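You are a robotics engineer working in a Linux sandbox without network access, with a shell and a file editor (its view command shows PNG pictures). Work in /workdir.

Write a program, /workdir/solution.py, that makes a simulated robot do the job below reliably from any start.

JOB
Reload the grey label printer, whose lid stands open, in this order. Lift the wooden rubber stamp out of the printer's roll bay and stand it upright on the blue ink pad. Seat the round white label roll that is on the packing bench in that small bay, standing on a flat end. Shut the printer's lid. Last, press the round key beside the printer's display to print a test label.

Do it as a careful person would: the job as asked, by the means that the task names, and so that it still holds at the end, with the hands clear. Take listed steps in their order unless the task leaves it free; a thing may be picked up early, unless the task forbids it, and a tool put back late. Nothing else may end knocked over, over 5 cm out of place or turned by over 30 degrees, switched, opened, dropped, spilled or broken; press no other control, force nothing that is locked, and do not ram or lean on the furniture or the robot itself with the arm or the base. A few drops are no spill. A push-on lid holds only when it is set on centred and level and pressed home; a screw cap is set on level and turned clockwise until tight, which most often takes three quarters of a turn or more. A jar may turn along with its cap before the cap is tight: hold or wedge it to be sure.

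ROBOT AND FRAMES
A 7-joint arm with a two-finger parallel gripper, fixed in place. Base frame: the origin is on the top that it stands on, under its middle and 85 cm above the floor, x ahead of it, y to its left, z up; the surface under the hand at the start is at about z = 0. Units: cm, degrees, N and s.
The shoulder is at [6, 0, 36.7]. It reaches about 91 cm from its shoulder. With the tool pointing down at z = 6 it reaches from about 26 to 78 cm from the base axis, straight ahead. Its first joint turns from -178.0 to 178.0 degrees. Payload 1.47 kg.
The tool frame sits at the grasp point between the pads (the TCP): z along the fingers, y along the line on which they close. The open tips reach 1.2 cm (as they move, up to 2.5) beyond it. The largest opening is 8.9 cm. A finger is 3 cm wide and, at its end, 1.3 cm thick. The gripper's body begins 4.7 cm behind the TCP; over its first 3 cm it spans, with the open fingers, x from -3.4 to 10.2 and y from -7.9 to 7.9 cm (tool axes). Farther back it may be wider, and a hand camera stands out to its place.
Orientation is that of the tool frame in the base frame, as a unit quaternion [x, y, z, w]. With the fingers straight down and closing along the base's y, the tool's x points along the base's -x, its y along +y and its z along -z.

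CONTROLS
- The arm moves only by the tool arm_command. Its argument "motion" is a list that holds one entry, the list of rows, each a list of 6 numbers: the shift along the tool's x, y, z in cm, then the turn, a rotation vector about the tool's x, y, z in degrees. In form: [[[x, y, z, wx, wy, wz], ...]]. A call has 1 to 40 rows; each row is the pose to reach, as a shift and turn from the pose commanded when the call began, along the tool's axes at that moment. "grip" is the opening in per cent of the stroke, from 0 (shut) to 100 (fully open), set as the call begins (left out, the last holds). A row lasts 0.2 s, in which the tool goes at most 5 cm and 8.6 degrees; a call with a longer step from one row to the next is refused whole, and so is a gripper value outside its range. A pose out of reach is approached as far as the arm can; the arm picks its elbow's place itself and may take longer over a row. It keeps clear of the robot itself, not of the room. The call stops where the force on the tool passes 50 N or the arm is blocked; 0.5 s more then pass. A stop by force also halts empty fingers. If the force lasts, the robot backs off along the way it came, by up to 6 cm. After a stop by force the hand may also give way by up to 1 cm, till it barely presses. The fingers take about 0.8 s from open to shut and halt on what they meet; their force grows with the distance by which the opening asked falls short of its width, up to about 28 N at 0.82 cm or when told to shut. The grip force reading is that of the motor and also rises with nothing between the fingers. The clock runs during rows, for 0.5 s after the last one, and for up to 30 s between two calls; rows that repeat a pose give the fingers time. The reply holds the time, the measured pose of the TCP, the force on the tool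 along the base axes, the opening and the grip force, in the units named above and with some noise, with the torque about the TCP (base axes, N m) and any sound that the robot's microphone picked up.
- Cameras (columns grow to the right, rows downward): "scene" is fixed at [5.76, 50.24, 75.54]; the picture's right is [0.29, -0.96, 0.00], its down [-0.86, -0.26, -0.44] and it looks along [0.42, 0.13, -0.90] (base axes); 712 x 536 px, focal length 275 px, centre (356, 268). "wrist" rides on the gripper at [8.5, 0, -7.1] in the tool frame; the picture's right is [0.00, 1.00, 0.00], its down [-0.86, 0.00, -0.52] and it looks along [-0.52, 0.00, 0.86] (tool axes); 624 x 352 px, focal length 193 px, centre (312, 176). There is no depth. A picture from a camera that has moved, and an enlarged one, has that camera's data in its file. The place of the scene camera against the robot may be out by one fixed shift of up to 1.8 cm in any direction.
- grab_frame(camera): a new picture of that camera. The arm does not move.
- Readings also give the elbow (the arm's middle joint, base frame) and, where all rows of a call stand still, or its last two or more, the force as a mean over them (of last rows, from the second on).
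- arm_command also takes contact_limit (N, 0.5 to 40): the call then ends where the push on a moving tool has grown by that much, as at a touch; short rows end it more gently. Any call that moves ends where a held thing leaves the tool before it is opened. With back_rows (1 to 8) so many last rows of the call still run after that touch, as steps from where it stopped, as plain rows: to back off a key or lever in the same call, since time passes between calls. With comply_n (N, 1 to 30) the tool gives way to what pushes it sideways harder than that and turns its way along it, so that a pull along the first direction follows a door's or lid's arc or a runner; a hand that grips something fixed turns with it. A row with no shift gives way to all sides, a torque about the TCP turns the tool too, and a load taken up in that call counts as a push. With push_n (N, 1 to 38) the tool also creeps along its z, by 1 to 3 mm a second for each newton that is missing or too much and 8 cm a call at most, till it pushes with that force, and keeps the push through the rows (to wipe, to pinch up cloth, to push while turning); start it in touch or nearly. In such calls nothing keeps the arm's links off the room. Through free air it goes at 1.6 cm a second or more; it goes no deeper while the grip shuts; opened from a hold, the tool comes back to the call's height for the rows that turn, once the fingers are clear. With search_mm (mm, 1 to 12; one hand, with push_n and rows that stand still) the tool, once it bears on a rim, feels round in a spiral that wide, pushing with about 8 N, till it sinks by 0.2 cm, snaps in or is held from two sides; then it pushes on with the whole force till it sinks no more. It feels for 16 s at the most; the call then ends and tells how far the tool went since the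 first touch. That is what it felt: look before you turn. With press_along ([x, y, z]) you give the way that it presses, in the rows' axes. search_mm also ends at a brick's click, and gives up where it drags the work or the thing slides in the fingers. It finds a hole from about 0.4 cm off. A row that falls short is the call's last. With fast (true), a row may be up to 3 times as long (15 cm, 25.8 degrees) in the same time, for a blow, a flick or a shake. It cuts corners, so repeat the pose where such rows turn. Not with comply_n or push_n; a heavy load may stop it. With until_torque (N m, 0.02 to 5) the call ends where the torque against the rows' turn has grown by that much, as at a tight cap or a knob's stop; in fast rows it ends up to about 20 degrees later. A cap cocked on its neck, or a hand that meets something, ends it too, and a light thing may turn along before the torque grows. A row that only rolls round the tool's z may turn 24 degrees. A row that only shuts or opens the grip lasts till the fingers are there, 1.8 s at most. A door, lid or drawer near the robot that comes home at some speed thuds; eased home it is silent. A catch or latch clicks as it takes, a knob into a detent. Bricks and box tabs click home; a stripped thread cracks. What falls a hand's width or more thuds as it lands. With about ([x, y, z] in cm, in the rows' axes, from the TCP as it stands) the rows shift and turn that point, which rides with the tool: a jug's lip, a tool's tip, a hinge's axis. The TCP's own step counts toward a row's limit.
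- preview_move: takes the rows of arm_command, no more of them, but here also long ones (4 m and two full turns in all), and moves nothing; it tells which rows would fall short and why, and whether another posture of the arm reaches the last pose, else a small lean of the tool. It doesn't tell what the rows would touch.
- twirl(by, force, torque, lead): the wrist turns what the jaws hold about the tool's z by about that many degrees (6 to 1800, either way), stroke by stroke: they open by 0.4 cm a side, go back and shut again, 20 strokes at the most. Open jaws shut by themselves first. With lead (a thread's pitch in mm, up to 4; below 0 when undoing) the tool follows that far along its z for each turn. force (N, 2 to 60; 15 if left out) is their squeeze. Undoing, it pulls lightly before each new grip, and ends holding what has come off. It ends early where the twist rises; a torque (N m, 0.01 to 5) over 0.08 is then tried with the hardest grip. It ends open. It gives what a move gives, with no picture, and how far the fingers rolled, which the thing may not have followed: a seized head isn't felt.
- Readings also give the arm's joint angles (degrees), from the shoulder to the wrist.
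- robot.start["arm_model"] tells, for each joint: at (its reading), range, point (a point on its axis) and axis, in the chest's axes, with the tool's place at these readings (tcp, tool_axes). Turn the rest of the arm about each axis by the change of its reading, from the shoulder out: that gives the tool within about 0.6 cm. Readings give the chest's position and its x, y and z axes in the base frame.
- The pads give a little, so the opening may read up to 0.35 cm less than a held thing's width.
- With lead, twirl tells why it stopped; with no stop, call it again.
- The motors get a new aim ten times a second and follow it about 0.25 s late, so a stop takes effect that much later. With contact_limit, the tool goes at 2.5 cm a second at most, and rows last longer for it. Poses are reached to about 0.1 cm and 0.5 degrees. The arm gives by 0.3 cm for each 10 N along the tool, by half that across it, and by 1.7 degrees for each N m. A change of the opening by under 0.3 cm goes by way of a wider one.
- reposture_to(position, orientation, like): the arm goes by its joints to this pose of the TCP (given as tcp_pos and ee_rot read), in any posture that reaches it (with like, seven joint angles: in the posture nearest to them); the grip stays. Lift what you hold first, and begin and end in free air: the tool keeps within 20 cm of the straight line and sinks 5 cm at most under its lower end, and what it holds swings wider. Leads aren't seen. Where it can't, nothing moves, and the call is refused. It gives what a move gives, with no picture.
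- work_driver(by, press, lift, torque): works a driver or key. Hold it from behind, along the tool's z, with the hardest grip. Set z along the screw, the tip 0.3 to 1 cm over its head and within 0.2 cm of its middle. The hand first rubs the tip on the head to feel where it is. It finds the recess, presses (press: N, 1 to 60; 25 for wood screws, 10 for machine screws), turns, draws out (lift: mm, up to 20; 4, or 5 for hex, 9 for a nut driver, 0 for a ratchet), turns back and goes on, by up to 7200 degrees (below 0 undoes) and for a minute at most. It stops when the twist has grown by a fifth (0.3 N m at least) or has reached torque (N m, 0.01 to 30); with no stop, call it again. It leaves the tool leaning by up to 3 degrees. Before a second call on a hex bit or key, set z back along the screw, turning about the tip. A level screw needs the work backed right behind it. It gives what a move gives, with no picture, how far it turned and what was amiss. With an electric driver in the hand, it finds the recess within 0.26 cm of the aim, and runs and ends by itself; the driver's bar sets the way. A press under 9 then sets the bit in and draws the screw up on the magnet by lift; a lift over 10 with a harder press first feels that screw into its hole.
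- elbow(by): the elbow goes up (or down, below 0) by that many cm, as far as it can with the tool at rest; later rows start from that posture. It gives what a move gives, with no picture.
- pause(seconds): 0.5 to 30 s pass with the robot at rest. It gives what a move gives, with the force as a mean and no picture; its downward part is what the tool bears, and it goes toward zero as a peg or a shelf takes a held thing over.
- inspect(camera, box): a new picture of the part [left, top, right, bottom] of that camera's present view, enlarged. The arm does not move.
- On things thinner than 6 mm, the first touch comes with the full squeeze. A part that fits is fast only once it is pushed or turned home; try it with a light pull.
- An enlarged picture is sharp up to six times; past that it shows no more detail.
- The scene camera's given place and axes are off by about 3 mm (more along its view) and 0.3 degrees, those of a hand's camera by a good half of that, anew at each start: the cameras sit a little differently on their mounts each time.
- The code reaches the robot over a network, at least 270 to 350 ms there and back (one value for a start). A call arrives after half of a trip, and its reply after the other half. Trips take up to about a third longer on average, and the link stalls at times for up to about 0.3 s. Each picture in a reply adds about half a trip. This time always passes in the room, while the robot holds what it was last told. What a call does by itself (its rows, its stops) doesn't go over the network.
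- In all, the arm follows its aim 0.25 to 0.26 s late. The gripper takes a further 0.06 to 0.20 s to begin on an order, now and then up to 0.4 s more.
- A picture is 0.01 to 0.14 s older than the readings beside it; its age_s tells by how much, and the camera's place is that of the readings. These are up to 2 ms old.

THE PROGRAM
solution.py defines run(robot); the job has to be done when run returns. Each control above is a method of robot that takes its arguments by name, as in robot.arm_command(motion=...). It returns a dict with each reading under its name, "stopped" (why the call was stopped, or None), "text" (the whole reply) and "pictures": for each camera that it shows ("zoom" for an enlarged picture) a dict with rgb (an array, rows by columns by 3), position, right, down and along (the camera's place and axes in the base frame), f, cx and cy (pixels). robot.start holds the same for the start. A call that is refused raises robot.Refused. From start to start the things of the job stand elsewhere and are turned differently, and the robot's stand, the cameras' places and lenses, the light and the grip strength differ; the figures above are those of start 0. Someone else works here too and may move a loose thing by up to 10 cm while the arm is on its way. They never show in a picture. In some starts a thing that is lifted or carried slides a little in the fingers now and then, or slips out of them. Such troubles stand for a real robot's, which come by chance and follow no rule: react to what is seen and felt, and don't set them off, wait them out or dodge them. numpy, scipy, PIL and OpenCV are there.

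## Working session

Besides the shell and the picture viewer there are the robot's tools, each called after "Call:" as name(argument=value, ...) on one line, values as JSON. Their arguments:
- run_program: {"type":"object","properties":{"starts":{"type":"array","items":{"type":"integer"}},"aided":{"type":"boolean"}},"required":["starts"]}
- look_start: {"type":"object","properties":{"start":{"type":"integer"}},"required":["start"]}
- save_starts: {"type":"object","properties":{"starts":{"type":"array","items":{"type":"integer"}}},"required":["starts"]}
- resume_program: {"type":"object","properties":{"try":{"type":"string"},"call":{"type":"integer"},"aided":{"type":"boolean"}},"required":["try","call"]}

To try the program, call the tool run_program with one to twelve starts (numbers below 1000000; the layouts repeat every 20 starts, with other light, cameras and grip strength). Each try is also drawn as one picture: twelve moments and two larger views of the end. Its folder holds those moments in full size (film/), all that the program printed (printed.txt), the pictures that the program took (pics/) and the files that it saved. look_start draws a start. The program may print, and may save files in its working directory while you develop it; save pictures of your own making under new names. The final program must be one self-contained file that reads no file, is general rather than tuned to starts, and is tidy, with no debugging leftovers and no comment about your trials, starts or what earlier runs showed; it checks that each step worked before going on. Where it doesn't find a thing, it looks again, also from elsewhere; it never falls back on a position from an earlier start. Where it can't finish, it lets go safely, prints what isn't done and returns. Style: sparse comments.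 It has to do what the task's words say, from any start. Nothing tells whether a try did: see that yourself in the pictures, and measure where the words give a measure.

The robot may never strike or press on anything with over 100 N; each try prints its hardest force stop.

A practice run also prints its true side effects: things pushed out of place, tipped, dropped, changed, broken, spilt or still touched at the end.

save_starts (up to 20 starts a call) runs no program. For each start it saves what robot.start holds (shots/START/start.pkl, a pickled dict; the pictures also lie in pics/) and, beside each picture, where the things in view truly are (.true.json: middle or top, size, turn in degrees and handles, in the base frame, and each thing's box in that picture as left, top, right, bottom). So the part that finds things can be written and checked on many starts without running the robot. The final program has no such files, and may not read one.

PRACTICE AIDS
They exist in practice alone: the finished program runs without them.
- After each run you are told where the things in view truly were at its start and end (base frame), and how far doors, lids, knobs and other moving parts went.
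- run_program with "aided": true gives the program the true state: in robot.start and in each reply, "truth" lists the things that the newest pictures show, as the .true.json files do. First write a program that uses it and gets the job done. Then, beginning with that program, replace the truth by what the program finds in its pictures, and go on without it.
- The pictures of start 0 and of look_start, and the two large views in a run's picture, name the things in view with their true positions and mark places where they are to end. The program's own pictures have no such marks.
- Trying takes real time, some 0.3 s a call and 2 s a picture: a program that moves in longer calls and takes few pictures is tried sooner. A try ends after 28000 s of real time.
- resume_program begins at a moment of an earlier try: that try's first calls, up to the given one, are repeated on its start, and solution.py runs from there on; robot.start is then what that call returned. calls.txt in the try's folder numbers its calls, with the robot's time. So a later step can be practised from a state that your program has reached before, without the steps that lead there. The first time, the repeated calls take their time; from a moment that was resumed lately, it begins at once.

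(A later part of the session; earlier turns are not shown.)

```bash
cd /workdir/dev && cat p_things.py
```

```text
def box_gap(eye, rays, centre, half):
    """How far each ray from the eye passes a box; below 0 where it hits."""
    half, size = np.array(half, np.float32), np.abs(rays)
    reach = half[[1, 2, 0]] * size[..., [2, 0, 1]] + half[[2, 0, 1]] * size[..., [1, 2, 0]]
    return ((np.abs(np.cross(eye - np.float32(centre), rays)) - reach)
            / np.sqrt(np.maximum(1 - rays ** 2, 1e-4))).max(-1)


def silhouette_score(views, masks, gaps, middle, radius, boxes, nearer):
    """Scores poses of a shape by how well its outline covers a mask; 1 is perfect.

    gaps lists, for each way that it may look, how far the rays pass it. The boxes hide it
    where they are more than 'nearer' in front of its middle.
    """
    windows = []
    step = radius / 17
    spots = grid(range(-17, 18), range(-17, 18))
    spots = spots[np.hypot(*spots.T) <= 17] * step
    for view, (mask, known) in zip(views, masks):
        scale = view.pixels_per_cm(middle)
        sight = unit(middle - view.position)
        across = unit(np.cross(view.axes[1], sight))
        points = middle + spots @ [across, np.cross(sight, across)]
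        rays = unit(points - view.position)
        seen = view.read(blur(mask, 0.4 * step * scale), points)
        weight = view.read(blur(known, 0.4 * step * scale), points) ** 3
        if boxes:
            way = points[:, None] - rays[:, None] * np.arange(nearer, 25.0, 0.7)[:, None]
            weight *= (clearance(way, boxes, -np.inf) > 0.3) | (seen > 0.5)
        keep = weight > 0.05
        windows.append((view.position, rays[keep].astype(np.float32), seen[keep], weight[keep],
                        np.float32(np.hypot(0.4 * step, 0.9 / scale))))
    area = sum(seen ** 2 @ weight for _, _, seen, weight, _ in windows)

    def score(poses):
        if area * step ** 2 < 4.0 * len(views):
            return np.zeros(len(poses))
        wrong, turns = 0.0, poses[:, :3, :3].astype(np.float32)
        for eye, rays, seen, weight, soft in windows:
            eyes = (eye - poses[:, None, :3, 3]).astype(np.float32) @ turns
            cover = 0.5 - 0.5 * np.tanh(0.85 * np.array(gaps(eyes, rays @ turns)) / soft)
            wrong += ((cover - seen) ** 2 @ weight).min(0)
        return 1 - wrong / area
    return score


# Where the pads close on a thing and along which line (None: anywhere round its axis), how wide it is
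# there, how far the tips may reach past that point, how far beside the pads' middle, and at what cost.
Grip = namedtuple('Grip', 'point line width depths asides cost')


class Thing:
    """Something on the bench; its pose is None while it isn't known."""
    pose = None
    set_down = False

    def best_sight(self, pose):
        """An axis, and the angle to it from which the thing is measured best."""
        return UP, 10.0

    def middle(self, pose=None):
        return apply(self.pose if pose is None else pose, self.centre)

    def boxes(self, pose=None):
        return [box(self.pose if pose is None else pose, low, high) for low, high in self.blocks]

    def fit(self, views, guess, slack, boxes=(), height=True):
        """Shifts and turns a guess, its slant kept, to where the views show the thing."""
        for spread in (slack, 0.25):
            guess, quality = self.adjust(self.score(views, guess, spread, boxes), guess,
                                         (spread, spread, spread * height, 0, 0, 10 * spread))
        return guess, quality

    def adjust(self, score, guess, spread):
        to_middle = shift(self.centre)
        T, quality = refine(lambda poses: score(poses @ inv(to_middle)), guess @ to_middle, spread, 7, 72)
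        return T @ inv(to_middle), quality


class Pad(Thing):
    name = 'ink pad'
    centre = (0, 0, 0)
    blocks = [((-5.5, -10.9, -PAD_HEIGHT), (5.5, 10.9, 0.2))]
    half = np.array([4.9, 3.0])
    good = 0.85

    def score(self, views, guess, slack, boxes):
        masks = [(view.blue, view.free * (1 - cv2.dilate(view.orange, np.ones((5, 5))))) for view in views]
        return silhouette_score(views, masks, lambda eye, rays: [box_gap(eye, rays, (0, 0, 0), (*self.half, 0))],
                                guess[:3, 3], 7.0 + 2 * slack, boxes, -4.0)

    def guesses(self, view, bench, boxes):
        found = []
        for spot in blobs(view.blue * view.free > 0.5, 10):
            points = view.at_height(spot, bench + PAD_HEIGHT)
            spread = np.sqrt(12 * np.abs(np.linalg.eigvalsh(np.cov(points[:, :2].T))))
            if 1.5 < spread[0] < 9.0 and 4.0 < spread[1] < 14.0:
                poses = np.array([flat(points.mean(0), yaw) for yaw in range(0, 180, 10)])
                best = poses[self.score([view], poses[0], 1.0, boxes)(poses).argmax()]
                found.append(self.fit([view], best, 1.0, boxes, height=False))
        return found


class Stamp(Thing):
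    name = 'stamp'
    centre = (0, 0, 3.3)
    blocks = [((-3.1, -1.6, 0), (3.1, 1.6, 1.9)), ((-0.9, -0.9, 1.9), (0.9, 0.9, 4.8)),
              ((-1.4, -1.4, 4.8), (1.4, 1.4, 7.8))]
    hull = np.vstack([grid((-3.1, 0, 3.1), (-1.6, 1.6), (0, 1.9)), ring(1.55, KNOB, 8), (0, 0, 7.8)])
    handle = [(2.1, 0.92), (2.8, 0.8), (3.6, 0.75), (4.3, 0.88), (5.0, 1.18), (5.6, 1.42), (6.2, 1.55)]
    attitudes = ([spin('z', yaw) for yaw in range(0, 180, 20)],
                 [flat((0, 0, 1.6), yaw) @ spin('x', 90) for yaw in range(0, 360, 20)],
                 [flat((0, 0, 3.5), yaw) @ spin('y', 108) for yaw in range(0, 360, 20)])
    knob = circle(1.57, (0, 0, 0), 28)
    rim = np.vstack([outline([(-x, -y), (x, -y), (x, y), (-x, y)], z, 0.6)
                     for x, y, z in ((3.05, 1.55, 1.85), (3.0, 1.5, 0.02))])
    good = 1.05
    slide = 0.0
    skews = (0, -20, 20)
    grips = ([Grip((0, 0, KNOB), None, 3.1, (2.2, 1.4, 0.75), (-0.8, 0, 0.8), 0.0)]
             + [Grip((x, y, 0.95), (0, 0, 1), 1.9, (0.6, 1.4), (0,), 3.0) for x, y in grid((-2.8, 2.8), (-1, 1))]
             + [Grip((x, 0, 0.95), (0, 1, 0), 3.2, (0.75, 1.4), (0,), 2.0) for x in (-2.2, 2.2)]
             + [Grip((0, y, 0.95), (1, 0, 0), 6.2, (0.6, 1.4), (0,), 2.0) for y in (-1, 1)])

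    def gaps(self, eye, rays):
        block = box_gap(eye, rays, (0, 0, 1.2), (3.08, 1.58, 0.68))
        moment = np.cross(eye, rays)
        handle = np.min([np.sqrt((moment[..., 0] + z * rays[..., 1]) ** 2 + (moment[..., 1] - z * rays[..., 0]) ** 2
                                 + moment[..., 2] ** 2) - radius for z, radius in self.handle], 0)
        # One long side bears a paper strip, which doesn't show as wood.
        side = eye[..., 1]
        length = (np.sign(side) * 1.58 - side) / np.where(np.abs(rays[..., 1]) < 1e-4, 1e-4, rays[..., 1])
        x, z = (eye[..., i] + length * rays[..., i] for i in (0, 2))
        paper = np.minimum(2.6 - np.abs(x), (1.8 - z) * np.abs(rays[..., 1]))
        papered = np.where((np.abs(side) > 1.6) & (length > 0) & (z > -2), np.maximum(block, paper), block)
        return [np.minimum(block, handle), np.minimum(papered, handle)]

    def match(self, view, poses, width):
        """How well the picture's edges follow the outline of the knob and the block."""
        eye = ((view.position - poses[:, None, :3, 3]) @ poses[:, :3, :3])[:, 0]
        facing = np.tile(shift(0, 0, KNOB), (len(poses), 1, 1))
        facing[:, :3, 2] = unit(eye - (0, 0, KNOB))
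        facing[:, :3, 0] = unit(np.cross(UP, facing[:, :3, 2]) + 1e-6)
        facing[:, :3, 1] = np.cross(facing[:, :3, 2], facing[:, :3, 0])
        points = apply(poses, self.rim[:, :3])
        fits = view.edge_match(points, self.rim[:, 3:] @ np.swapaxes(poses[:, :3, :3], 1, 2), width)
        sights = unit(eye[:, None] - self.rim[:, :3])
        shown = ramp(np.maximum(sights[..., 2] * np.sign(self.rim[:, 2] - 1),
                                (sights * np.cross(self.rim[:, 3:], UP)).sum(-1) - 0.2), 0.0, 0.3)
        return curve_match([view], poses @ facing, self.knob, width) + (fits * shown).sum(-1) / shown.sum(-1)

    def score(self, views, guess, slack, boxes):
        masks = []
        for view in views:
            wood = view.orange > 0.5
            holes = cv2.dilate((ndimage.binary_fill_holes(wood) & ~wood).astype(np.float32), np.ones((3, 3)))
            highlights = holes * (view.rgb[..., 0] > 240)
            known = np.maximum(view.free, cv2.erode(view.orange, np.ones((3, 3))))
            masks.append((np.maximum(view.orange, highlights), known * (1 - holes + highlights)))
        cover = silhouette_score(views, masks, self.gaps, self.middle(guess), 6.2 + 2 * slack, boxes, 3.0)
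        return lambda poses: cover(poses) + 0.7 * np.mean([self.match(view, poses, slack / 4) for view in views], 0)

    def guesses(self, view, bench, boxes):
        found = []
        for pixel in orange_spots(view, bench):
            for attitudes in self.attitudes:
                tries = []
                for support in (0.5, 5.0, DECK):
                    middles = [self.middle(T) for T in attitudes]
                    place = view.at_height(pixel, bench + support + middles[0][2])
                    poses = np.array([shift(place - m) @ T for m, T in zip(middles, attitudes)])
                    scores = self.score([view], poses[0], 0.5, ())(poses)
                    tries.append((scores.max(), poses[scores.argmax()]))
                rough, best = max(tries, key=lambda t: t[0])
                if rough > 0.35:
                    found.append(self.fit([view], best, 1.0, boxes))
        return found


class Roll(Thing):
    name = 'roll'
    centre = (0, 0, ROLL_HEIGHT / 2)
    blocks = [((-x, -y, 0), (x, y, ROLL_HEIGHT)) for x, y in ((4.15, 1.7), (3.2, 3.2), (1.7, 4.15))]
    hull = np.vstack([ring(ROLL_RADIUS, z, 16) for z in (0, ROLL_HEIGHT)])
    over = shift(0, 0, ROLL_HEIGHT) @ spin('x', 180)
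    face = circle(ROLL_RADIUS, (0, 0, ROLL_HEIGHT), 28)
    core = circle(CORE_RADIUS, (0, 0, ROLL_HEIGHT), 14)
    flank = np.vstack([circle(ROLL_RADIUS, (0, 0, 0), 28)[np.r_[-5:6]],
                       np.hstack([grid((0.7,), (-4.12, 4.12), np.linspace(0.6, 5.8, 7)), np.tile(UP, (14, 1))])])
    side = np.vstack([flank, face[np.r_[-5:6]]])
    skin = np.vstack([circle(ROLL_RADIUS, (0, 0, z), 20)[np.r_[-3:4], :3] for z in (1.3, 3.2, 5.1)])
    good = 0.42
    slide = 3.0
    skews = (0,)
    attitudes = ([np.eye(4)], [flat((0, 0, ROLL_RADIUS), yaw) @ spin('y', 90) for yaw in range(0, 180, 15)])
    grips = ([Grip((0, 0, z), None, 8.25, (1.4, 0.8), (0,), cost)
              for z, cost in ((5.5, 0), (0.9, 0), (4.6, 0.3), (1.8, 0.3), (3.2, 0.6))]
             + [Grip(point, (0, 0, 1), ROLL_HEIGHT, (1.0,), (0,), 2.0) for point in ring(2.6, ROLL_HEIGHT / 2, 8)])

    def best_sight(self, pose):
        return (UP, 25.0) if pose is None or slant_of(pose) < 45 else (pose[:3, 2], 52.0)

    def match(self, view, poses, width):
        eye = ((view.position - poses[:, None, :3, 3]) @ poses[:, :3, :3])[:, 0]
        facing = poses.copy()
        facing[:, :3, :3] @= Rotation.from_rotvec(np.arctan2(eye[:, 1], eye[:, 0])[:, None] * UP).as_matrix()
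        facing[eye[:, 2] < ROLL_HEIGHT / 2] @= self.over
        beyond = np.abs(eye[:, 2] - ROLL_HEIGHT / 2) - ROLL_HEIGHT / 2
        end_on = ramp(beyond / np.linalg.norm(eye, axis=1), 0.2, 0.6)
        total = np.zeros(len(poses))
        if end_on.max() > 0:
            paper = view.read(view.light, apply(facing, ring(2.6, ROLL_HEIGHT, 12)))
            hole = view.read(view.light, apply(facing, ring(0.6, ROLL_HEIGHT, 5)))
            darker = np.clip((np.sort(paper, -1)[:, 1] - np.sort(hole, -1)[:, 3]) / 0.6, -1, 1)
            burnt = view.read(view.glare, apply(facing, self.face[:, :3])).mean(-1)
            side_on = ramp(np.hypot(eye[:, 0], eye[:, 1]), 6.0, 14.0)
            total += end_on * (0.35 * (curve_match([view], facing, self.face, width) + 0.35 * burnt)
                               + 0.3 * curve_match([view], facing, self.core, width) + 0.2 * darker
                               + 0.15 * side_on * curve_match([view], facing, self.flank, width))
        if end_on.min() < 1:
            burnt = view.read(view.glare, apply(facing, self.side[:, :3])).mean(-1)
            plain = view.read(view.plain, apply(facing, self.skin)).mean(-1)
            total += (1 - end_on) * (0.8 * curve_match([view], facing, self.side, width) + 0.1 * burnt
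                                     + 0.5 * plain - 0.4)
        return total

    def score(self, views, guess, slack, boxes):
        return lambda poses: np.mean([self.match(view, poses, max(0.1, 0.3 * slack)) for view in views], 0)

    def cores(self, view, bench):
        """Pixels of the dark spots on a light ground that could be the roll's core."""
        found = []
        light = blur(view.light, 0.7)
        for size in (9, 17, 33, 65):
            dent = cv2.morphologyEx(light, cv2.MORPH_BLACKHAT, np.ones((size, size), np.uint8))
            for spot in blobs(dent * view.free > 0.45, size ** 2 // 40 + 2):
                pixel, length = spot.mean(0), np.ptp(spot, axis=0).max() + 1
                scale = view.pixels_per_cm(view.at_height(pixel, bench + ROLL_HEIGHT))
                if 1.2 < length / scale < 6.5 and len(spot) > 0.25 * length ** 2 and all(
                        np.linalg.norm(pixel - other) > 2 for other in found):
                    found.append(pixel)
        return found

    def guesses(self, view, bench, boxes):
        found = []
        for pixel in self.cores(view, bench):
            middle = view.at_height(pixel, bench + ROLL_RADIUS)
            towards = np.degrees(np.arctan2(*(view.position - middle)[1::-1]))
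            standing = [shift(view.at_height(pixel, bench + z + ROLL_HEIGHT)) for z in (0, 2, 5, DECK)]
            lying = [flat(middle, towards + turn) @ spin('y', 90) for turn in range(-70, 71, 10)]
            poses = np.array(standing + lying) @ shift(0, 0, -ROLL_HEIGHT)
            scores = self.match(view, poses, 0.3)
            found.append((scores.max(), poses[scores.argmax()]))
        found = [self.fit([view], pose, 0.7) for _, pose in sorted(found, key=lambda f: -f[0])[:3]]
        return found if any(quality > 1.2 * self.good for _, quality in found) else found + self.lying(view, bench)

    def lying(self, view, bench):
        """The best fits of a roll on its side, sought all over the nearer part of the view."""
        near = view.position * (1, 1, 0) + grid(np.arange(-45, 45, 1.3), np.arange(-45, 45, 1.3), (bench + ROLL_RADIUS,))
        near = near[view.read(view.plain, near[:, None] + ring(1.8, 0, 6)).min(-1) > 0.5]
        turns = np.array([T @ shift(-np.array(self.centre)) for T in self.attitudes[1]])
        turns[:, 2, 3] = 0
        poses, found = np.tile(turns, (len(near), 1, 1)), []
        poses[:, :3, 3] += np.repeat(near, len(turns), 0)
        if len(poses):
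            scores = np.concatenate([self.match(view, part, 0.45) for part in np.array_split(poses, 1 + len(poses) // 3000)])
            for _ in range(3):
                best = poses[scores.argmax()]
                found.append(self.fit([view], best, 0.7, height=False))
                scores[distance(poses, best) < 8] = -1
        return found
```

```bash
cd /workdir/dev && cat p_arm.py p_plan.py
```

```text
class Arm:
    def __init__(self, robot):
        self.robot = robot
        self.reading = robot.start
        self.sounds = []
        model = robot.start['arm_model']
        joints = np.array(model['point'], float)
        hand_axis = np.array(model['tool_axes'], float)[2]
        hand = np.array(model['tcp'], float) - joints[5]
        self.shoulder = joints[1] + robot.start['chest position']
        self.upper, self.lower = (np.linalg.norm(joints[i] - joints[3]) for i in (1, 5))
        self.kink = turn_between_axes(unit(joints[5] - joints[3]), np.array(model['axis'][4]))
        self.hand_length = abs(hand @ hand_axis)
        self.hand_offset = np.linalg.norm(np.cross(hand, hand_axis))

    @property
    def pose(self):
        T = shift(self.reading['tcp_pos'])
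        T[:3, :3] = Rotation.from_quat(self.reading['ee_rot']).as_matrix()
        return T

    @property
    def width(self):
        return self.reading['gripper_width']

    def bearing(self, point):
        d = np.asarray(point)[..., :2] - self.shoulder[:2]
        return np.degrees(np.arctan2(d[..., 1], d[..., 0]))

    def radius(self, point):
        return np.linalg.norm(np.asarray(point)[..., :2] - self.shoulder[:2], axis=-1)

    def around(self, radius, bearing, z):
        a = np.radians(bearing)
        return np.array([self.shoulder[0] + radius * np.cos(a), self.shoulder[1] + radius * np.sin(a), z])

    def spare_reach(self, T):
        """How much farther the wrist could stretch at these poses; below 0 also when too folded."""
        axis = T[..., :3, 2]
        d = T[..., :3, 3] - self.hand_length * axis - self.shoulder
        along = (d * axis).sum(-1)
        across = np.linalg.norm(d - along[..., None] * axis, axis=-1)
        stretch = np.hypot(along, across - self.hand_offset)
        return np.minimum(self.upper + self.lower - stretch, self.radius(d + self.shoulder) - 24.0)

    def wrist_bend(self, T):
        """About how far the tool points below the forearm's line, with the elbow up."""
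        axis = T[..., :3, 2]
        d = T[..., :3, 3] - self.hand_length * axis - self.shoulder
        pitch = np.arctan2(axis[..., 2], (axis[..., :2] * unit(d[..., :2])).sum(-1))
        out = np.linalg.norm(d[..., :2], axis=-1) + self.hand_offset * np.sin(pitch)
        up = d[..., 2] - self.hand_offset * np.cos(pitch)
        stretch = np.hypot(out, up)
        corner = np.arccos(np.clip((stretch ** 2 + self.lower ** 2 - self.upper ** 2) / (2 * stretch * self.lower), -1, 1))
        return np.degrees(np.arctan2(up, out) - corner - pitch) - self.kink

    def wrist_roll(self, T):
        return wrap(self.bearing(T[..., :3, 3] - 0.5 * self.hand_length * T[..., :3, 2]) - yaw_of(T))

    def rows(self, poses):
        steps = inv(self.pose) @ np.array(poses)
        turns = Rotation.from_matrix(steps[:, :3, :3]).as_rotvec(degrees=True)
        for before, turn in zip(turns, turns[1:]):
            if np.linalg.norm(turn - before) > 180:
                turn -= 360 * unit(turn)
        return [np.hstack([steps[:, :3, 3], turns]).round(4).tolist()]

    def command(self, motion, **options):
        self.reading = self.robot.arm_command(motion=motion, **options)
        if self.reading.get('heard'):
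            self.sounds.append(str(self.reading['heard']))
        return self.reading

    def can_follow(self, poses):
        picks = np.unique(np.linspace(0, len(poses) - 1, min(len(poses), 40)).round().astype(int))
        try:
            reply = self.robot.preview_move(motion=self.rows([poses[i] for i in picks]))
        except self.robot.Refused:
            return False
        return not str(reply.get('would fall short', '')).startswith('row')

    def follow(self, poses, step=4.0, turn=7.5, **options):
        """Runs through the poses; tells whether a touch ended the move."""
        todo = between(self.pose, poses, step, turn)
        while todo:
            part, todo = todo[:22], todo[22:]
            part = between(self.pose, part, 4.8, 8.3)[:40]
            reply = self.command(self.rows(part), **options)
            if reply['stopped']:
                if 'contact_limit' in options and 'as much as was asked' in reply['stopped']:
                    return True
                raise Trouble('the move was stopped: ' + reply['stopped'])
            if np.linalg.norm(self.pose[:3, 3] - part[-1][:3, 3]) > 1.5:
                raise Trouble('the arm fell short of a pose')
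        return False

    def settle(self, T, within=0.12):
        for _ in range(3):
            error = inv(self.pose) @ T
            if np.linalg.norm(error[:3, 3]) < within and np.abs(error[:3, :3] - np.eye(3)).max() < 0.01:
                break
            self.follow([T, T], step=1.5)

    def feel(self, poses, force, step=0.6):
        return self.follow(poses, step=step, turn=3.0, contact_limit=force)

    def grip(self, width):
        self.command([[[0.0] * 6]], grip=float(np.clip(100 * width / STROKE, 0, 100)))

    def is_twisted(self):
        _, _, swivel, _, forearm, bend, roll = self.reading['joint angles']
        return abs(swivel) > 80 or abs(forearm) > 85 or bend < -15 or abs(roll) > 160

    def untwist(self, height):
        """Rises and takes the plain posture, elbow up and tool down."""
        for lift in np.arange(height - 5 - self.pose[2, 3], 0, -5.0):
            T = self.within_reach(raised(self.pose, lift))
            if self.can_follow([T]):
                self.follow([T])
                break
        bearing = float(self.bearing(self.pose[:3, 3]))
        T = tool(self.around(48, bearing, height), bearing)
        self.reading = self.robot.reposture_to(position=T[:3, 3].tolist(), like=[bearing, 0, 0, 100, 0, 80, 0],
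                                               orientation=Rotation.from_matrix(T[:3, :3]).as_quat().tolist())

    def sweep(self, start, goal, roll=None):
        """Poses along an arc round the base that never winds the wrist through its end stop."""
        ends = []
        for T in (start, goal):
            heading, tilt, lean = tool_angles(T)
            bearing = self.bearing(T[:3, 3])
            ends.append([self.radius(T[:3, 3]), bearing, T[2, 3], wrap(bearing - heading), tilt, lean])
        a, b = np.array(ends)
        if roll is not None:
            a[3] = roll + wrap(a[3] - roll)
        d = b - a
        length = np.linalg.norm([d[0], np.radians(d[1]) * max(a[0], b[0]), d[2]])
        count = int(max(length / 3.0, abs(d[1] - d[3]) / 7.0, np.abs(d[4:]).max() / 5.0)) + 1
        steps = (a + d * part for part in np.arange(1, count + 1) / count)
        return [tool(self.around(r, bearing, z), bearing - twist, tilt, lean)
                for r, bearing, z, twist, tilt, lean in steps]

    def within_reach(self, T, spare=1.0):
        """The pose, drawn towards the base where the arm would be stretched."""
        for _ in range(40):
            if self.spare_reach(T) >= spare or self.radius(T[:3, 3]) < 45:
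                break
            T = shift(self.around(-0.5, self.bearing(T[:3, 3]), 0) - self.around(0, 0, 0)) @ T
        return T

    def route(self, start, goal, height, roll=None):
        """Up to the height, across and down to the goal."""
        first = self.within_reach(raised(start, max(0.0, height - start[2, 3])))
        last = self.within_reach(raised(goal, max(0.0, height - goal[2, 3])))
        across = [self.within_reach(T) for T in self.sweep(first, last, roll)]
        return between(start, [first], 3.0, 7.0) + across + between(last, [goal], 3.0, 7.0)

    def route_to(self, goal, height):
        return self.route(self.pose, goal, height, self.reading['joint angles'][6])



HOLD_TILTS = (0, 8, -8, 15, -15, 22, -22, 30, -30, 38, -38, 45, -45, 53, 62, 72)


class Planner:
    """Chooses poses of the tool among the boxes of what stands about."""

    def __init__(self, arm, boxes, floor, blocked):
        self.arm, self.boxes, self.floor, self.blocked = arm, boxes, floor, blocked

    def strain(self, poses, least=0.3):
        """What it costs the arm to be at these poses; infinite where it can't be."""
        spare, roll = self.arm.spare_reach(poses), np.abs(self.arm.wrist_roll(poses))
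        tilt = turn_between_axes(poses[..., :3, 2], -UP)
        bend = self.arm.wrist_bend(poses)
        cost = ((tilt / 30) ** 2 + 2.5 * ramp(spare, 4.0, 0.3) ** 2 + 0.7 * (roll / 180) ** 2
                + 5.0 * ramp(bend, 15, -25) ** 2)
        ahead = np.abs(self.arm.bearing(poses[..., :3, 3])) < 135
        for T in self.blocked:
            near = np.linalg.norm(poses[..., :2, 3] - T[:2, 3], axis=-1) < 4
            cost = cost + 8.0 * (near & (turn_between(poses, T) < 25))
        return np.where((spare > least) & (roll < 165) & (tilt < 80) & (bend > -25) & ahead, cost, np.inf)

    def room(self, poses, points):
        return clearance(apply(poses, points), self.boxes, self.floor)

    def crowding(self, poses, width):
        gap = self.room(poses, hand_points(width))
        return np.where(gap > 0.3, 2.0 * ramp(gap, 2.0, 0.3) ** 2, np.inf)

    def grasps(self, thing, pose):
        """The holds with a level closing line that the arm can take, with their costs."""
        if slant_of(pose) < 20:
            headings = yaw_of(pose) + np.arange(0, 360, 10)
        else:
            headings = np.degrees(np.arctan2(pose[1, 2], pose[0, 2])) + np.array([0, 180])
        turns = np.array([tool((0, 0, 0), heading, tilt) for heading in headings for tilt in HOLD_TILTS])
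        poses = np.concatenate([shift(apply(pose, point)) @ turns @ inv(shift(offset))
                                for point, offset, _ in thing.holds])
        costs = np.repeat([hold[2] for hold in thing.holds], len(turns)) + self.strain(poses)
        inside = apply(inv(poses) @ pose, thing.hull)
        costs[((inside[..., 2] < -4.1) & (np.abs(inside[..., 0]) < 4.5)).any(-1)] = np.inf
        poses, costs = poses[np.isfinite(costs)], costs[np.isfinite(costs)]
        costs += self.crowding(poses, thing.opening)
        if thing.slide and slant_of(pose) < 20:
            costs = np.maximum(costs, self.crowding(backed(poses, thing.slide), thing.opening))
        return poses[np.isfinite(costs)], costs[np.isfinite(costs)]

    def placement(self, thing, holds, hold_costs, goals, goal_costs):
        """The cheapest way to stand a thing at one of the goals: cost, index of the hold, tool pose.

        A hold is the thing's pose in the tool frame.
        """
        best = (np.inf, None, None)
        if len(holds) and len(goals):
            poses = (goals[None] @ inv(holds)[:, None]).reshape(-1, 4, 4)
            costs = np.add.outer(hold_costs, goal_costs).ravel() + self.strain(poses)
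            order = np.argsort(costs)[:8000]
            for part in np.array_split(order, 1 + len(order) // 200):
                if costs[part[0]] >= best[0]:
                    break
                total = costs[part] + self.crowding(poses[part], thing.opening)
                if total.min() < best[0]:
                    best = (total.min(), part[total.argmin()] // len(goals), poses[part[total.argmin()]])
        return best

    def transfer(self, thing, pose, goals, goal_costs):
        """The cheapest grasp from which a goal can be reached: cost, grasp, tool pose at the goal."""
        grasps, costs = self.grasps(thing, pose)
        cost, index, place = self.placement(thing, inv(grasps) @ pose, costs, goals, goal_costs)
        return cost, None if index is None else grasps[index], place

    def viewpoints(self, point, reach, slant, carried, apart):
        """Poses from which the hand's camera sees a point at about that slant, away from earlier views."""
        asides, liked = ((-2, 4), 0) if len(carried) else ((4, 14, 24), 14)
        heading, tilt, aside, extra = grid(range(0, 360, 15), (0, 12, 24, 36, 48), asides, (0, 5, 11, 19)).T
        poses = np.tile(np.eye(4), (len(tilt), 1, 1))
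        poses[:, :3, :3] = Rotation.from_euler('ZXY', np.c_[heading, np.full_like(tilt, 180), tilt],
                                               degrees=True).as_matrix()
        sights = poses[:, :3, 2] * np.cos(np.radians(aside))[:, None] - poses[:, :3, 0] * np.sin(np.radians(aside))[:, None]
        eyes = point - (reach + extra)[:, None] * sights
        poses[:, :3, 3] = eyes - poses[:, :3, :3] @ CAMERA
        costs = (((turn_between_axes(sights, -UP) - slant) / 11) ** 2 + ((aside - liked) / 16) ** 2 + extra / 5
                 + 0.4 * self.strain(poses, 1.5) + distance(poses, self.arm.pose) / 30
                 + np.abs(self.arm.wrist_roll(poses) - self.arm.reading['joint angles'][6]) / 100)
        points = apply(poses, np.vstack([hand_points(self.arm.width), carried]))
        costs[clearance(points, self.boxes, self.floor + (7.0 if len(carried) else 14.0)) < 3.0] = np.inf
        lines = point + (eyes - point)[:, None] * np.linspace(0.2, 0.9, 25)[:, None]
        costs += 6.0 * ramp(clearance(lines, self.boxes, -np.inf), 2.0, 0.0)
        for view in apart:
            costs += 10.0 * ramp(np.linalg.norm(eyes - view.position, axis=1), 0.45 * reach, 0.0) ** 0.5
        while np.isfinite(costs.min()):
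            best = poses[costs.argmin()]
            yield best
            costs[(distance(poses, best) < 8) & (turn_between(poses, best) < 25)] = np.inf

    def route(self, start, goal, points, lowest, roll=None):
        """The lowest way from start to goal that keeps the points clear of the boxes."""
        for height in self.floor + np.arange(lowest, 50, 3):
            path = self.arm.route(start, goal, height, roll)
            gaps = self.room(np.array([start] + path), points)
            if gaps.min() > min(1.5, gaps[0] - 0.3, gaps[-1] - 0.3):
                break
        return path

    def lid_stroke(self, printer):
        """Poses that bring the shut fingers down behind the open lid and push it over."""
        best, hand = (np.inf, None), hand_points(0)
        swing = [box for angle in (110, 100, 90, 80) for box in printer_boxes(printer, angle)[-2:]]
        for heading, tilt, x in grid(range(0, 360, 15), (0, 12, 24, 36), (0, -3.5, 3.5)):
            turn = tool((0, 0, 0), yaw_of(printer) + heading, tilt) @ shift(0, 0, -finger_tip(0))
            starts = np.array([shift(apply(printer, (x, y, 20.3))) @ turn for y in np.arange(13.0, 20, 0.5)])
            free = np.minimum(self.room(starts, hand), self.room(raised(starts, 2.0), hand)) > 1.0
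            if not free.any():
                continue
            first = starts[free.argmax()]
            stroke = [raised(first, 7), first] + [shift(apply(printer, (x, y, z))) @ turn
                                                  for y, z in ((6.0, 20.6), (2.0, 19.8), (-1.0, 18.0))]
            cost = (self.strain(np.array(stroke)).max() + 0.1 * abs(x)
                    + 0.5 * abs(np.sin(np.radians(2 * heading))))
            if cost < best[0] and clearance(apply(np.array(between(first, stroke[2:], 2, 9)), HOUSING),
                                            swing, self.floor).min() > 0.7:
                best = (cost, stroke)
        return best[1]

    def poke(self, point):
        """The pose in which the shut fingers' tips come down on a point."""
        poses = np.array([tool(point, heading, tilt) @ shift(0, 0, -finger_tip(0))
                          for heading in range(0, 360, 15) for tilt in (0, 10, 20)])
        costs = (4 * self.strain(poses) + self.crowding(raised(poses, 2.0), 0)
                 + np.abs(self.arm.wrist_roll(poses) - self.arm.reading['joint angles'][6]) / 100)
        return poses[costs.argmin()] if np.isfinite(costs.min()) else None
```

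```bash
cd /workdir/dev && cat p_job.py
```

```text
class Job:
    def __init__(self, robot):
        self.robot, self.arm = robot, Arm(robot)
        self.pad, self.stamp, self.roll = Pad(), Stamp(), Roll()
        self.printer = None
        self.lid = LID_OPEN
        self.held = self.hold = None
        self.rest = None
        self.blocked = []
        self.views = []
        self.mounts = []

    @property
    def bench(self):
        return self.printer[2, 3]

    def planner(self, without=None):
        if self.printer is None:
            return Planner(self.arm, [], 0.0, self.blocked)
        boxes = printer_boxes(self.printer, self.lid)
        for thing in (self.pad, self.stamp, self.roll):
            if thing.pose is not None and thing is not without and thing is not self.held:
                boxes += thing.boxes()
        return Planner(self.arm, boxes, self.bench, self.blocked)

    def carried(self):
        return np.zeros((0, 3)) if self.held is None else apply(self.hold, self.held.hull)

    def screens(self, thing):
        """The boxes that may hide a part of a thing."""
        boxes = printer_boxes(self.printer, self.lid)
        for other in (self.stamp, self.roll):
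            if other is not thing and other.pose is not None:
                boxes += other.boxes(self.arm.pose @ self.hold if other is self.held else None)
        return boxes

    # Looking

    def hand_view(self, picture):
        arm = self.arm
        if arm.width > STROKE - 0.1 and len(self.mounts) < 3:
            error = mount_error(picture, arm.pose)
            self.mounts += [] if error is None else [error]
        return View(picture, arm.pose, arm.width, np.median(self.mounts or [np.zeros(3)], 0))

    def look(self):
        self.views = self.views[-7:] + [self.hand_view(self.robot.grab_frame(camera='wrist')['pictures']['wrist'])]
        return self.views[-1]

    def overview(self):
        return View(self.robot.grab_frame(camera='scene')['pictures']['scene'])

    def try_go(self, goal, lowest=20.0, gate=None):
        """Moves to a pose, by way of the gate if there is one; tells whether the arm could."""
        arm, planner = self.arm, self.planner()
        points = np.vstack([hand_points(arm.width), self.carried()])
        path = planner.route(arm.pose, goal if gate is None else gate, points, lowest, arm.reading['joint angles'][6])
        if gate is not None:
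            path += planner.route(gate, goal, points, lowest)
        if arm.can_follow(path):
            arm.follow(path, step=4.0 if self.held is None else 3.0)
            self.check_hold()
            return True
        if not arm.is_twisted():
            return False
        arm.untwist(planner.floor + 40)
        return not arm.is_twisted() and self.try_go(goal, lowest, gate)

    def go(self, goal, lowest=20.0, gate=None):
        if not (self.try_go(goal, lowest, gate) or self.try_go(goal, lowest + 10)):
            self.blocked.append(goal)
            raise Trouble('the arm has no way to a pose')

    def look_at(self, point, reach=27.0, slant=10.0, apart=()):
        poses = self.planner().viewpoints(np.array(point), reach, slant, self.carried(), apart)
        for pose in itertools.islice(poses, 5):
            if self.try_go(pose):
                break
        return self.look()

    def find_printer(self):
        """Tries the likeliest guess from near by; with none left, looks round from further places."""
        arm, start = self.arm, self.robot.start['pictures']
        guesses = printer_guesses(View(start['scene'])) + printer_guesses(self.hand_view(start['wrist']))
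        bearings = [wrap(arm.bearing(arm.pose[:3, 3]) + turn) for turn in (0, 35, -35, 70, -70, -105, 105)]
        bearings = [bearing for bearing in bearings if abs(bearing) < 130]
        for _ in range(16):
            guesses = sorted((g for g in guesses if g[1] > 0.4 and arm.radius(g[0][:3, 3]) < 85), key=lambda g: g[1])
            if guesses:
                self.printer = guess = guesses.pop()[0]
                views = [self.look_at(apply(guess, (0, -3, 7)), 32)]
                self.printer, quality = fit_printer(views, guess, 1.5)
                if quality < 0.45:
                    self.printer, quality = printer_near(views[0], guess, OPEN_EDGES)
                if quality > 0.45:
                    views.append(self.look_at(apply(self.printer, (0, -3, 7)), 28, apart=views))
                    self.printer, quality = fit_printer(views, self.printer, 0.5)
                    if quality > 0.45:
                        return
                self.printer = None
                guesses = [g for g in guesses if distance(g[0], guess) > 4 or turn_between(g[0], guess) > 20]
            elif bearings:
                bearing = bearings.pop(0)
                self.try_go(tool(arm.around(50, bearing, 40), bearing, 25), lowest=38)
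                guesses = printer_guesses(self.look()) + printer_guesses(self.overview())
        raise GiveUp('the printer was not found')

    def check_printer(self, view):
        """Makes sure that the printer stands where it did, and follows it if it is seen elsewhere."""
        edges = OPEN_EDGES if self.lid else SHUT_EDGES
        views = [view]
        for _ in range(4):
            pose, quality = fit_printer(views[-1:], self.printer, 0.25, edges)
            if quality > 0.33 and distance(pose, self.printer) < 0.8:
                return
            point = apply(self.printer, (0, -6, DECK))
            views.append(self.look_at(point, 34 if self.held else 28, apart=views[1:]))
            pose, quality = printer_near(views[-1], self.printer, edges)
            if quality > 0.45 and distance(pose, self.printer) > 0.8:
                views.append(self.look_at(apply(pose, (0, -6, DECK)), 32, apart=views[-1:]))
                pose, quality = fit_printer(views[-2:], pose, 0.5, edges)
                if quality > 0.42:
                    self.printer = pose
        raise Trouble('the printer is not seen clearly')

    def sightings(self, thing, view, least=0.85):
        """Where a view suggests that the thing is, the likeliest first."""
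        found = thing.guesses(view, self.bench, self.screens(thing))
        return [pose for pose, quality in sorted(found, key=lambda f: -f[1])
                if quality > least * thing.good and self.arm.radius(pose[:3, 3]) < 95
                and abs(self.arm.bearing(pose[:3, 3])) < 130 and distance(pose, self.printer) < 80
                and -1.5 < thing.middle(pose)[2] - self.bench < 20]

    def places_to_search(self, thing):
        if thing.pose is not None:
            yield thing.middle()
        for view in self.views[:-3:-1]:
            yield from (thing.middle(pose) for pose in self.sightings(thing, view, 1.0)[:1])
        for x, y in ((10, -32), (0, -3), (32, -32), (-14, -32), (10, -52), (20, -8), (-16, -8), (0, 18)):
            yield from (thing.middle(pose) for pose in self.sightings(thing, self.overview())[:2])
            yield apply(self.printer, (x, y, 6))

    def locate(self, thing):
        """Finds a thing and measures its pose from two sides."""
        boxes = printer_boxes(self.printer, self.lid) if self.held else self.screens(thing)
        for place in self.places_to_search(thing):
            thing.pose = None
            view = self.look_at(place, slant=thing.slant)
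            for guess in self.sightings(thing, view)[:1]:
                if np.linalg.norm(thing.middle(guess) - place) > 9:
                    view = self.look_at(thing.middle(guess), slant=thing.slant)
                views = [view, self.look_at(thing.middle(guess), slant=thing.slant + 3, apart=[view])]
                near = [pose for pose in self.sightings(thing, views[1]) + [guess]
                        if np.linalg.norm(thing.middle(pose) - thing.middle(guess)) < 6]
                pose, quality = max((thing.fit(views, pose, 0.7, boxes, thing is not self.pad) for pose in near),
                                    key=lambda f: f[1])
                if thing is not self.pad:
                    free = thing.adjust(thing.score(views, pose, 0.3, boxes), pose, (0.3, 0.3, 0.3, 8, 8, 3))
                    if free[1] > quality + 0.025:
                        pose, quality = free
                if quality > thing.good:
                    thing.pose = pose if thing is self.pad else self.grounded(thing, pose)
                    return
        raise GiveUp(f'the {thing.name} was not found')

    def grounded(self, thing, pose):
        """The pose, set exactly on the surface that the thing evidently rests on."""
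        points = apply(pose, thing.hull)
        x, y, _ = apply(inv(self.printer), thing.middle(pose))
        level = 0.0
        if abs(x) < 6.6 and abs(y) < 5.9:
            level = BAY_FLOOR
        elif self.pad.pose is not None and (np.abs(apply(inv(self.pad.pose), thing.middle(pose))[:2]) < (5.5, 3.6)).all():
            level = PAD_HEIGHT
        error = self.bench + level - points[:, 2].min()
        return raised(pose, error) if -0.6 < error < 1.5 else pose

    def track(self, thing, view):
        """Follows a thing in a new view; tells how far it has moved, or None if it isn't seen."""
        before = thing.middle()
        pose, quality = thing.fit([view], thing.pose, 0.4, self.screens(thing), height=False)
        if quality < thing.good:
            near = [T for T in self.sightings(thing, view, 1.0) if np.linalg.norm(thing.middle(T) - before) < 15]
            if not near:
                return None
            pose = near[0]
        thing.pose = pose
        return np.linalg.norm(thing.middle() - before)

    def notice(self, view, things):
        """Keeps up with neighbours that may have been moved."""
        for thing in things:
            if thing.pose is None:
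                thing.pose = next(iter(self.sightings(thing, view, 1.1)), None)
            elif thing is not self.held:
                before = thing.pose
                if (self.track(thing, view) or 0) < 1.5:
                    thing.pose = before

    def measure_hold(self, view):
        """Finds how the held thing sits between the fingers."""
        thing, hand = self.held, self.arm.pose
        pinch = shift(np.array([0, 0, 1]) * apply(inv(self.hold), (0, 0, 0.6)))
        before = self.hold @ pinch
        for slack in (0.3, 0.8):
            score = thing.score([view], hand @ self.hold, slack, ())
            T, quality = refine(lambda poses: score(hand @ poses @ inv(pinch)) - 0.04 * thing.good * (
                distance(poses, before) ** 2 + (turn_between_axes(poses[:, :3, 2], before[:3, 2]) / 15) ** 2),
                before, np.array([1, 0.3, 1, 6, 15, 20]) * slack, 9, 90)
            if quality > 0.9 * thing.good:
                self.hold = T @ inv(pinch)
                return True
        return False

    # Moving things

    def on_pad(self, poses):
        """How far inside the pad's edge the stamp's rubber is at these poses."""
        corners = apply(inv(self.pad.pose) @ poses, grid((-2.9, 2.9), (-1.4, 1.4), (0,)))
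        return (self.pad.half - np.abs(corners[..., :2])).min((-1, -2))

    def goals(self, thing):
        """The poses in which a thing may end, with their costs."""
        if thing is self.stamp:
            poses = np.array([self.pad.pose @ flat((x, y, 0), turn + half) for x, y, turn, half in
                              grid((-1, 0, 1), (-0.7, 0, 0.7), (-12, -6, 0, 6, 12), (0, 180))])
            margin = self.on_pad(poses)
            return poses[margin > 0.5], 2.0 * (margin.max() - margin[margin > 0.5])
        poses = [self.printer @ flat((0, 0, BAY_FLOOR), yaw) @ end
                 for yaw in range(0, 360, 5) for end in (np.eye(4), thing.over)]
        return np.array(poses), np.zeros(len(poses))

    def is_placed(self, thing):
        if slant_of(thing.pose) > 10:
            return False
        if thing is self.stamp:
            return (thing.pose[2, 2] > 0 and self.on_pad(thing.pose) > -0.3
                    and abs(thing.pose[2, 3] - self.pad.pose[2, 3]) < 1.2)
        offset = apply(inv(self.printer), thing.middle()) - (0, 0, BAY_FLOOR + ROLL_HEIGHT / 2)
        return bool((np.abs(offset) < (3.0, 2.3, 1.2)).all())

    def free_spot(self, thing):
        """A bare piece of bench in front of the printer where a thing can be set down and taken anew."""
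        spots = apply(self.printer, grid(range(-12, 31, 3), range(-46, -23, 3), (0,)))
        patches = spots[:, None] + np.vstack([ring(radius, 0, 5 * radius) for radius in range(1, 8)])
        clutter, seen = np.zeros(len(spots)), np.zeros(len(spots), bool)
        for view in self.views:
            visible = view.read(view.free, patches).min(-1) > 0.5
            edges = np.linalg.norm(view.read(view.edges(1.5), patches), axis=-1)
            clutter = np.maximum(clutter, visible * (edges > 0.45).mean(-1))
            seen |= visible
        gap = clearance(spots[:, None] + UP, self.planner(thing).boxes, -np.inf)
        costs = (60 * clutter + 5 * ~seen + 6 * ramp(gap, 12, 4) ** 2
                 + (np.abs(self.arm.radius(spots) - 52) / 14) ** 2 + np.linalg.norm(spots - thing.middle(), axis=1) / 30)
        for T in self.blocked:
            costs += 5 * (np.linalg.norm(spots[:, :2] - T[:2, 3], axis=1) < 7)
        return spots[costs.argmin()]

    def rests(self, thing, spot):
        poses = [flat(spot, yaw) for yaw in range(0, 360, 30)]
        return np.array(poses + [T @ thing.over for T in poses] if thing is self.roll else poses)

    def choose_grasp(self, thing):
        """The grasp to take; where no hold suits both ends, the thing gets a rest on the bench between."""
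        planner, goals = self.planner(thing), self.goals(thing)
        cost, grasp, _ = planner.transfer(thing, thing.pose, *goals)
        self.rest = None
        if cost > 4.5:
            spot = self.free_spot(thing)
            rests = self.rests(thing, spot)
            onward = [planner.transfer(thing, T, *goals)[0] for T in rests[:1 if thing is self.roll else 6]]
            options = [(rests, np.resize(onward, len(rests)) + 1.5)]
            if not np.isfinite(cost) and slant_of(thing.pose) > 20:
                lowest = apply(thing.pose, thing.hull)[:, 2].min()
                laid = shift(-thing.middle() * (1, 1, 0) - lowest * UP) @ thing.pose
                laid = np.array([flat(spot, yaw) @ laid for yaw in range(0, 360, 20)])
                options.append((laid, 12.0 + np.array([planner.transfer(thing, T, rests, np.zeros(len(rests)))[0]
                                                       for T in laid])))
            for poses, costs in options:
                other, first, _ = planner.transfer(thing, thing.pose, poses, costs)
                if other < cost:
                    cost, grasp, self.rest = other, first, (poses, costs)
        if grasp is None:
            raise Trouble(f'no hold on the {thing.name} can be reached')
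        return grasp

    def pick_up(self, thing):
        arm = self.arm
        grasp = self.choose_grasp(thing)
        slide = thing.slide if slant_of(thing.pose) < 20 else 0.0
        arm.grip(thing.opening)
        self.go(arm.within_reach(raised(backed(grasp, slide), 8), 0.3))
        before, view = thing.middle(), self.look()
        moved = self.track(thing, view)
        if moved is None or moved > 1.5:
            raise Trouble(f'the {thing.name} is no longer where it was')
        self.notice(view, [other for other in (self.pad, self.stamp, self.roll) if other is not thing])
        grasp = shift(thing.middle() - before) @ grasp
        approach = [raised(backed(grasp, slide), 4), backed(grasp, slide), grasp]
        if self.planner(thing).room(np.array(approach), hand_points(thing.opening)).min() < 0:
            raise Trouble(f'something has come too near the {thing.name}')
        if not arm.can_follow(approach):
            self.blocked.append(grasp)
            raise Trouble(f'the arm cannot take that hold on the {thing.name}')
        arm.follow(approach[:1], step=2.0)
        arm.settle(approach[0])
        if arm.feel(approach[1:], 6) and distance(arm.pose, grasp) > 0.6:
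            self.blocked.append(grasp)
            raise Trouble(f'the hand touched something on its way to the {thing.name}')
        moved = self.track(thing, self.look())
        if moved is not None and moved > 1.3:
            raise Trouble(f'the {thing.name} is not between the fingers')
        hold = inv(arm.pose) @ thing.pose
        arm.grip(0)
        if not thing.widths[0] < arm.width < thing.widths[1]:
            arm.grip(thing.opening)
            raise Trouble(f'the fingers missed the {thing.name}')
        self.held, self.hold = thing, shift(0, -thing.middle(hold)[1], 0) @ hold
        arm.follow([arm.within_reach(raised(arm.pose, 2), 0.3)], step=0.7)

    def choose_placement(self, thing):
        """The tool pose that stands the held thing at its goal, or else on the bench."""
        planner = self.planner(thing)
        leans = [(np.eye(4), 0.0)] + [(spin(axis, angle), 2.5) for axis in 'xy' for angle in (-5, 5)]
        for _ in range(2):
            goals, goal_costs = self.rest or self.goals(thing)
            poses = np.concatenate([goals @ lean for lean, _ in leans])
            costs = np.concatenate([goal_costs + cost for _, cost in leans])
            costs += turn_between(poses @ inv(self.hold), self.arm.pose) / 90
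            place = planner.placement(thing, self.hold[None], np.zeros(1), poses, costs)[2]
            if place is not None:
                return place
            rests = self.rests(thing, self.free_spot(thing))
            self.rest = (rests, np.zeros(len(rests)))
        raise Trouble(f'there is no place to set the {thing.name} down')

    def carry(self, goal):
        """Takes the held thing to a pose; into and out of the bay it passes left of the key."""
        arm, to_printer = self.arm, inv(self.printer)
        inside = [bool((np.abs(apply(to_printer @ T, self.held.middle(self.hold))[:2]) < 8).all())
                  for T in (arm.pose, goal)]
        under = max(T[2, 3] - apply(T, self.carried())[:, 2].min() for T in (arm.pose, goal))
        lowest = under + (DECK + 2.0 if any(inside) else 8.0)
        gate = None
        if inside[0] != inside[1]:
            gate = (arm.pose if inside[0] else goal).copy()
            gate[:3, 3] = apply(self.printer, (-1.5, -21, lowest))
        self.go(goal, lowest, gate)

    def hover(self, thing):
        """Brings the held thing over its place, checks both by sight and returns the tool's pose for it."""
        arm, checked = self.arm, False
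        for _ in range(6):
            place = self.choose_placement(thing)
            seating = thing is self.roll and self.rest is None
            height = DECK - BAY_FLOOR + 2.0 if seating else 8.0
            self.carry(arm.within_reach(raised(place, height), 0.3))
            view = self.look()
            self.measure_hold(view)
            if seating:
                if not checked:
                    self.check_printer(view)
                checked = True
            else:
                self.notice(view, (self.stamp, self.roll))
                if self.rest is not None:
                    self.notice(view, (self.pad,))
                elif self.track(self.pad, view) is None:
                    self.locate(self.pad)
            place = self.choose_placement(thing)
            if distance(arm.pose, raised(place, height)) < 3.0 and turn_between(arm.pose, place) < 20:
                return place, raised(place, height - 0.5 if seating else 3.0)
        raise Trouble(f'the place for the {thing.name} cannot be settled')

    def put_down(self, thing):
        arm = self.arm
        place, above = self.hover(thing)
        if not arm.can_follow([above, place]):
            self.blocked.append(place)
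            raise Trouble(f'the arm cannot set the {thing.name} down that way')
        arm.follow([above], step=2.0)
        arm.settle(above)
        self.check_hold()
        axis = (place @ self.hold)[:3, 2]
        touched = arm.feel([raised(place, 1.0)], 3.0) or arm.feel([raised(place, -2.0)], 2.0, step=0.25)
        self.check_hold()
        if not touched or arm.pose[2, 3] - place[2, 3] > 2.5:
            raise Trouble(f'the {thing.name} did not come down where it should')
        self.measure_hold(self.look())
        if turn_between_axes((arm.pose @ self.hold)[:3, 2], axis) > 13:
            raise Trouble(f'the {thing.name} has turned in the fingers')
        thing.pose, self.held = arm.pose @ self.hold, None
        arm.grip(thing.opening)
        self.withdraw(10.0)

    def check_hold(self):
        if self.held is not None and self.arm.width < self.held.widths[0]:
            raise Trouble(f'the {self.held.name} has slipped out')

    def withdraw(self, height):
        arm = self.arm
        arm.follow([arm.within_reach(raised(arm.pose, 3.0), 0.2)], step=1.0)
        arm.follow([arm.within_reach(raised(arm.pose, height - 3.0), 0.3)], step=2.5)

    def recover(self):
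        """After a mishap: notes whether the hand has lost its load, and rises clear."""
        self.arm.reading = self.robot.pause(seconds=1.0)
        if self.held is not None:
            self.held.pose = self.arm.pose @ self.hold
            if self.arm.width < self.held.widths[0]:
                self.held.pose = raised(self.held.pose, self.bench + 6 - self.held.middle()[2])
                self.held = None
        if self.printer is None or self.arm.pose[2, 3] < self.bench + 25:
            self.withdraw(7.0)

    def persist(self, step, times):
        """Repeats a step until it reports success, recovering from each mishap."""
        for _ in range(times):
            try:
                if step():
                    return
            except (Trouble, self.robot.Refused) as trouble:
                print('Trying again:', trouble)
                try:
                    self.recover()
                except Trouble:
                    pass
        raise GiveUp('the step failed too often')

    def bring(self, thing):
        """One round of getting a thing to its goal; tells whether it is there."""
        if self.held is None:
            if self.pad.pose is None:
                self.locate(self.pad)
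                self.notice(self.views[-1], (self.roll,))
            self.locate(thing)
            view = self.views[-1]
            if distance(thing.pose, self.printer) < 12:
                self.check_printer(view)
            elif thing is self.stamp and distance(thing.pose, self.pad.pose) < 12:
                if self.track(self.pad, view) is None:
                    self.locate(self.pad)
            if self.is_placed(thing):
                return True
            self.pick_up(thing)
        self.put_down(thing)
        return False

    # Lid and key

    def press(self, point, force, depth):
        """Touches a point on the printer from above; tells how far over it the fingers stopped."""
        arm = self.arm
        pose = self.planner().poke(apply(self.printer, point))
        if pose is None:
            raise Trouble('the fingers cannot reach the printer from above')
        self.go(raised(pose, 5.0))
        arm.follow([raised(pose, 1.5)], step=2.0)
        arm.settle(raised(pose, 1.5))
        touched = arm.feel([raised(pose, -depth)], force, step=0.15)
        height = arm.pose[2, 3] - pose[2, 3]
        self.withdraw(7.0)
        return height if touched else None

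    def shut_lid(self):
        arm = self.arm
        arm.grip(0)
        if self.lid:
            self.check_printer(self.views[-1])
            stroke = self.planner().lid_stroke(self.printer)
            if stroke is None:
                raise GiveUp('the back of the lid is out of reach')
            self.go(stroke[0], lowest=28.0)
            arm.settle(stroke[0], within=0.3)
            if arm.feel(stroke[1:2], 4):
                self.blocked.append(stroke[1])
                raise Trouble('the fingers did not get behind the lid')
            arm.feel(stroke[2:], 14)
            self.withdraw(8.0)
        self.lid = LID_OPEN
        view = self.look_at(apply(self.printer, (0, -6, DECK)), 26)
        printer, quality = fit_printer([view], self.printer, 0.5, SHUT_EDGES)
        if not lid_looks_shut(view, printer if quality > 0.45 else self.printer):
            raise Trouble('the lid is still open')
        self.lid = 0.0
        self.check_printer(view)
        height = self.press((0, -4.0, HINGE[2] + LID_BACK), 8.0, 1.0)
        if height is None or abs(height) > 0.7:
            raise Trouble('the lid does not lie flat')
        return True

    def press_key(self):
        self.check_printer(self.look())
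        self.press(KEY, 5.0, 1.0)
        views = []
        for _ in range(2):
            views.append(self.look_at(apply(self.printer, (0, -17, 6)), 28, apart=views))
            if tray_shows_label(views[-1], self.printer):
                return True
        raise Trouble('no label came out')

    def let_go(self):
        if self.held is not None:
            self.arm.feel([raised(self.arm.pose, self.bench - self.arm.pose[2, 3])], 3.0)
            self.arm.grip(self.held.opening)
            self.held = None
            self.withdraw(12.0)

    def run(self):
        steps = [('stand the stamp on the ink pad', lambda: self.bring(self.stamp), 14),
                 ('seat the roll in the bay', lambda: self.bring(self.roll), 14),
                 ('shut the lid', self.shut_lid, 4),
                 ('press the key', self.press_key, 3)]
        try:
            self.persist(lambda: self.find_printer() or True, 2)
            while steps:
                self.persist(*steps[0][1:])
                steps.pop(0)
            print('Done.')
        except GiveUp as reason:
            print(f'Stopped, as {reason}. Not done:', '; '.join(step[0] for step in steps))
            self.let_go()


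def run(robot):
    Job(robot).run()
```

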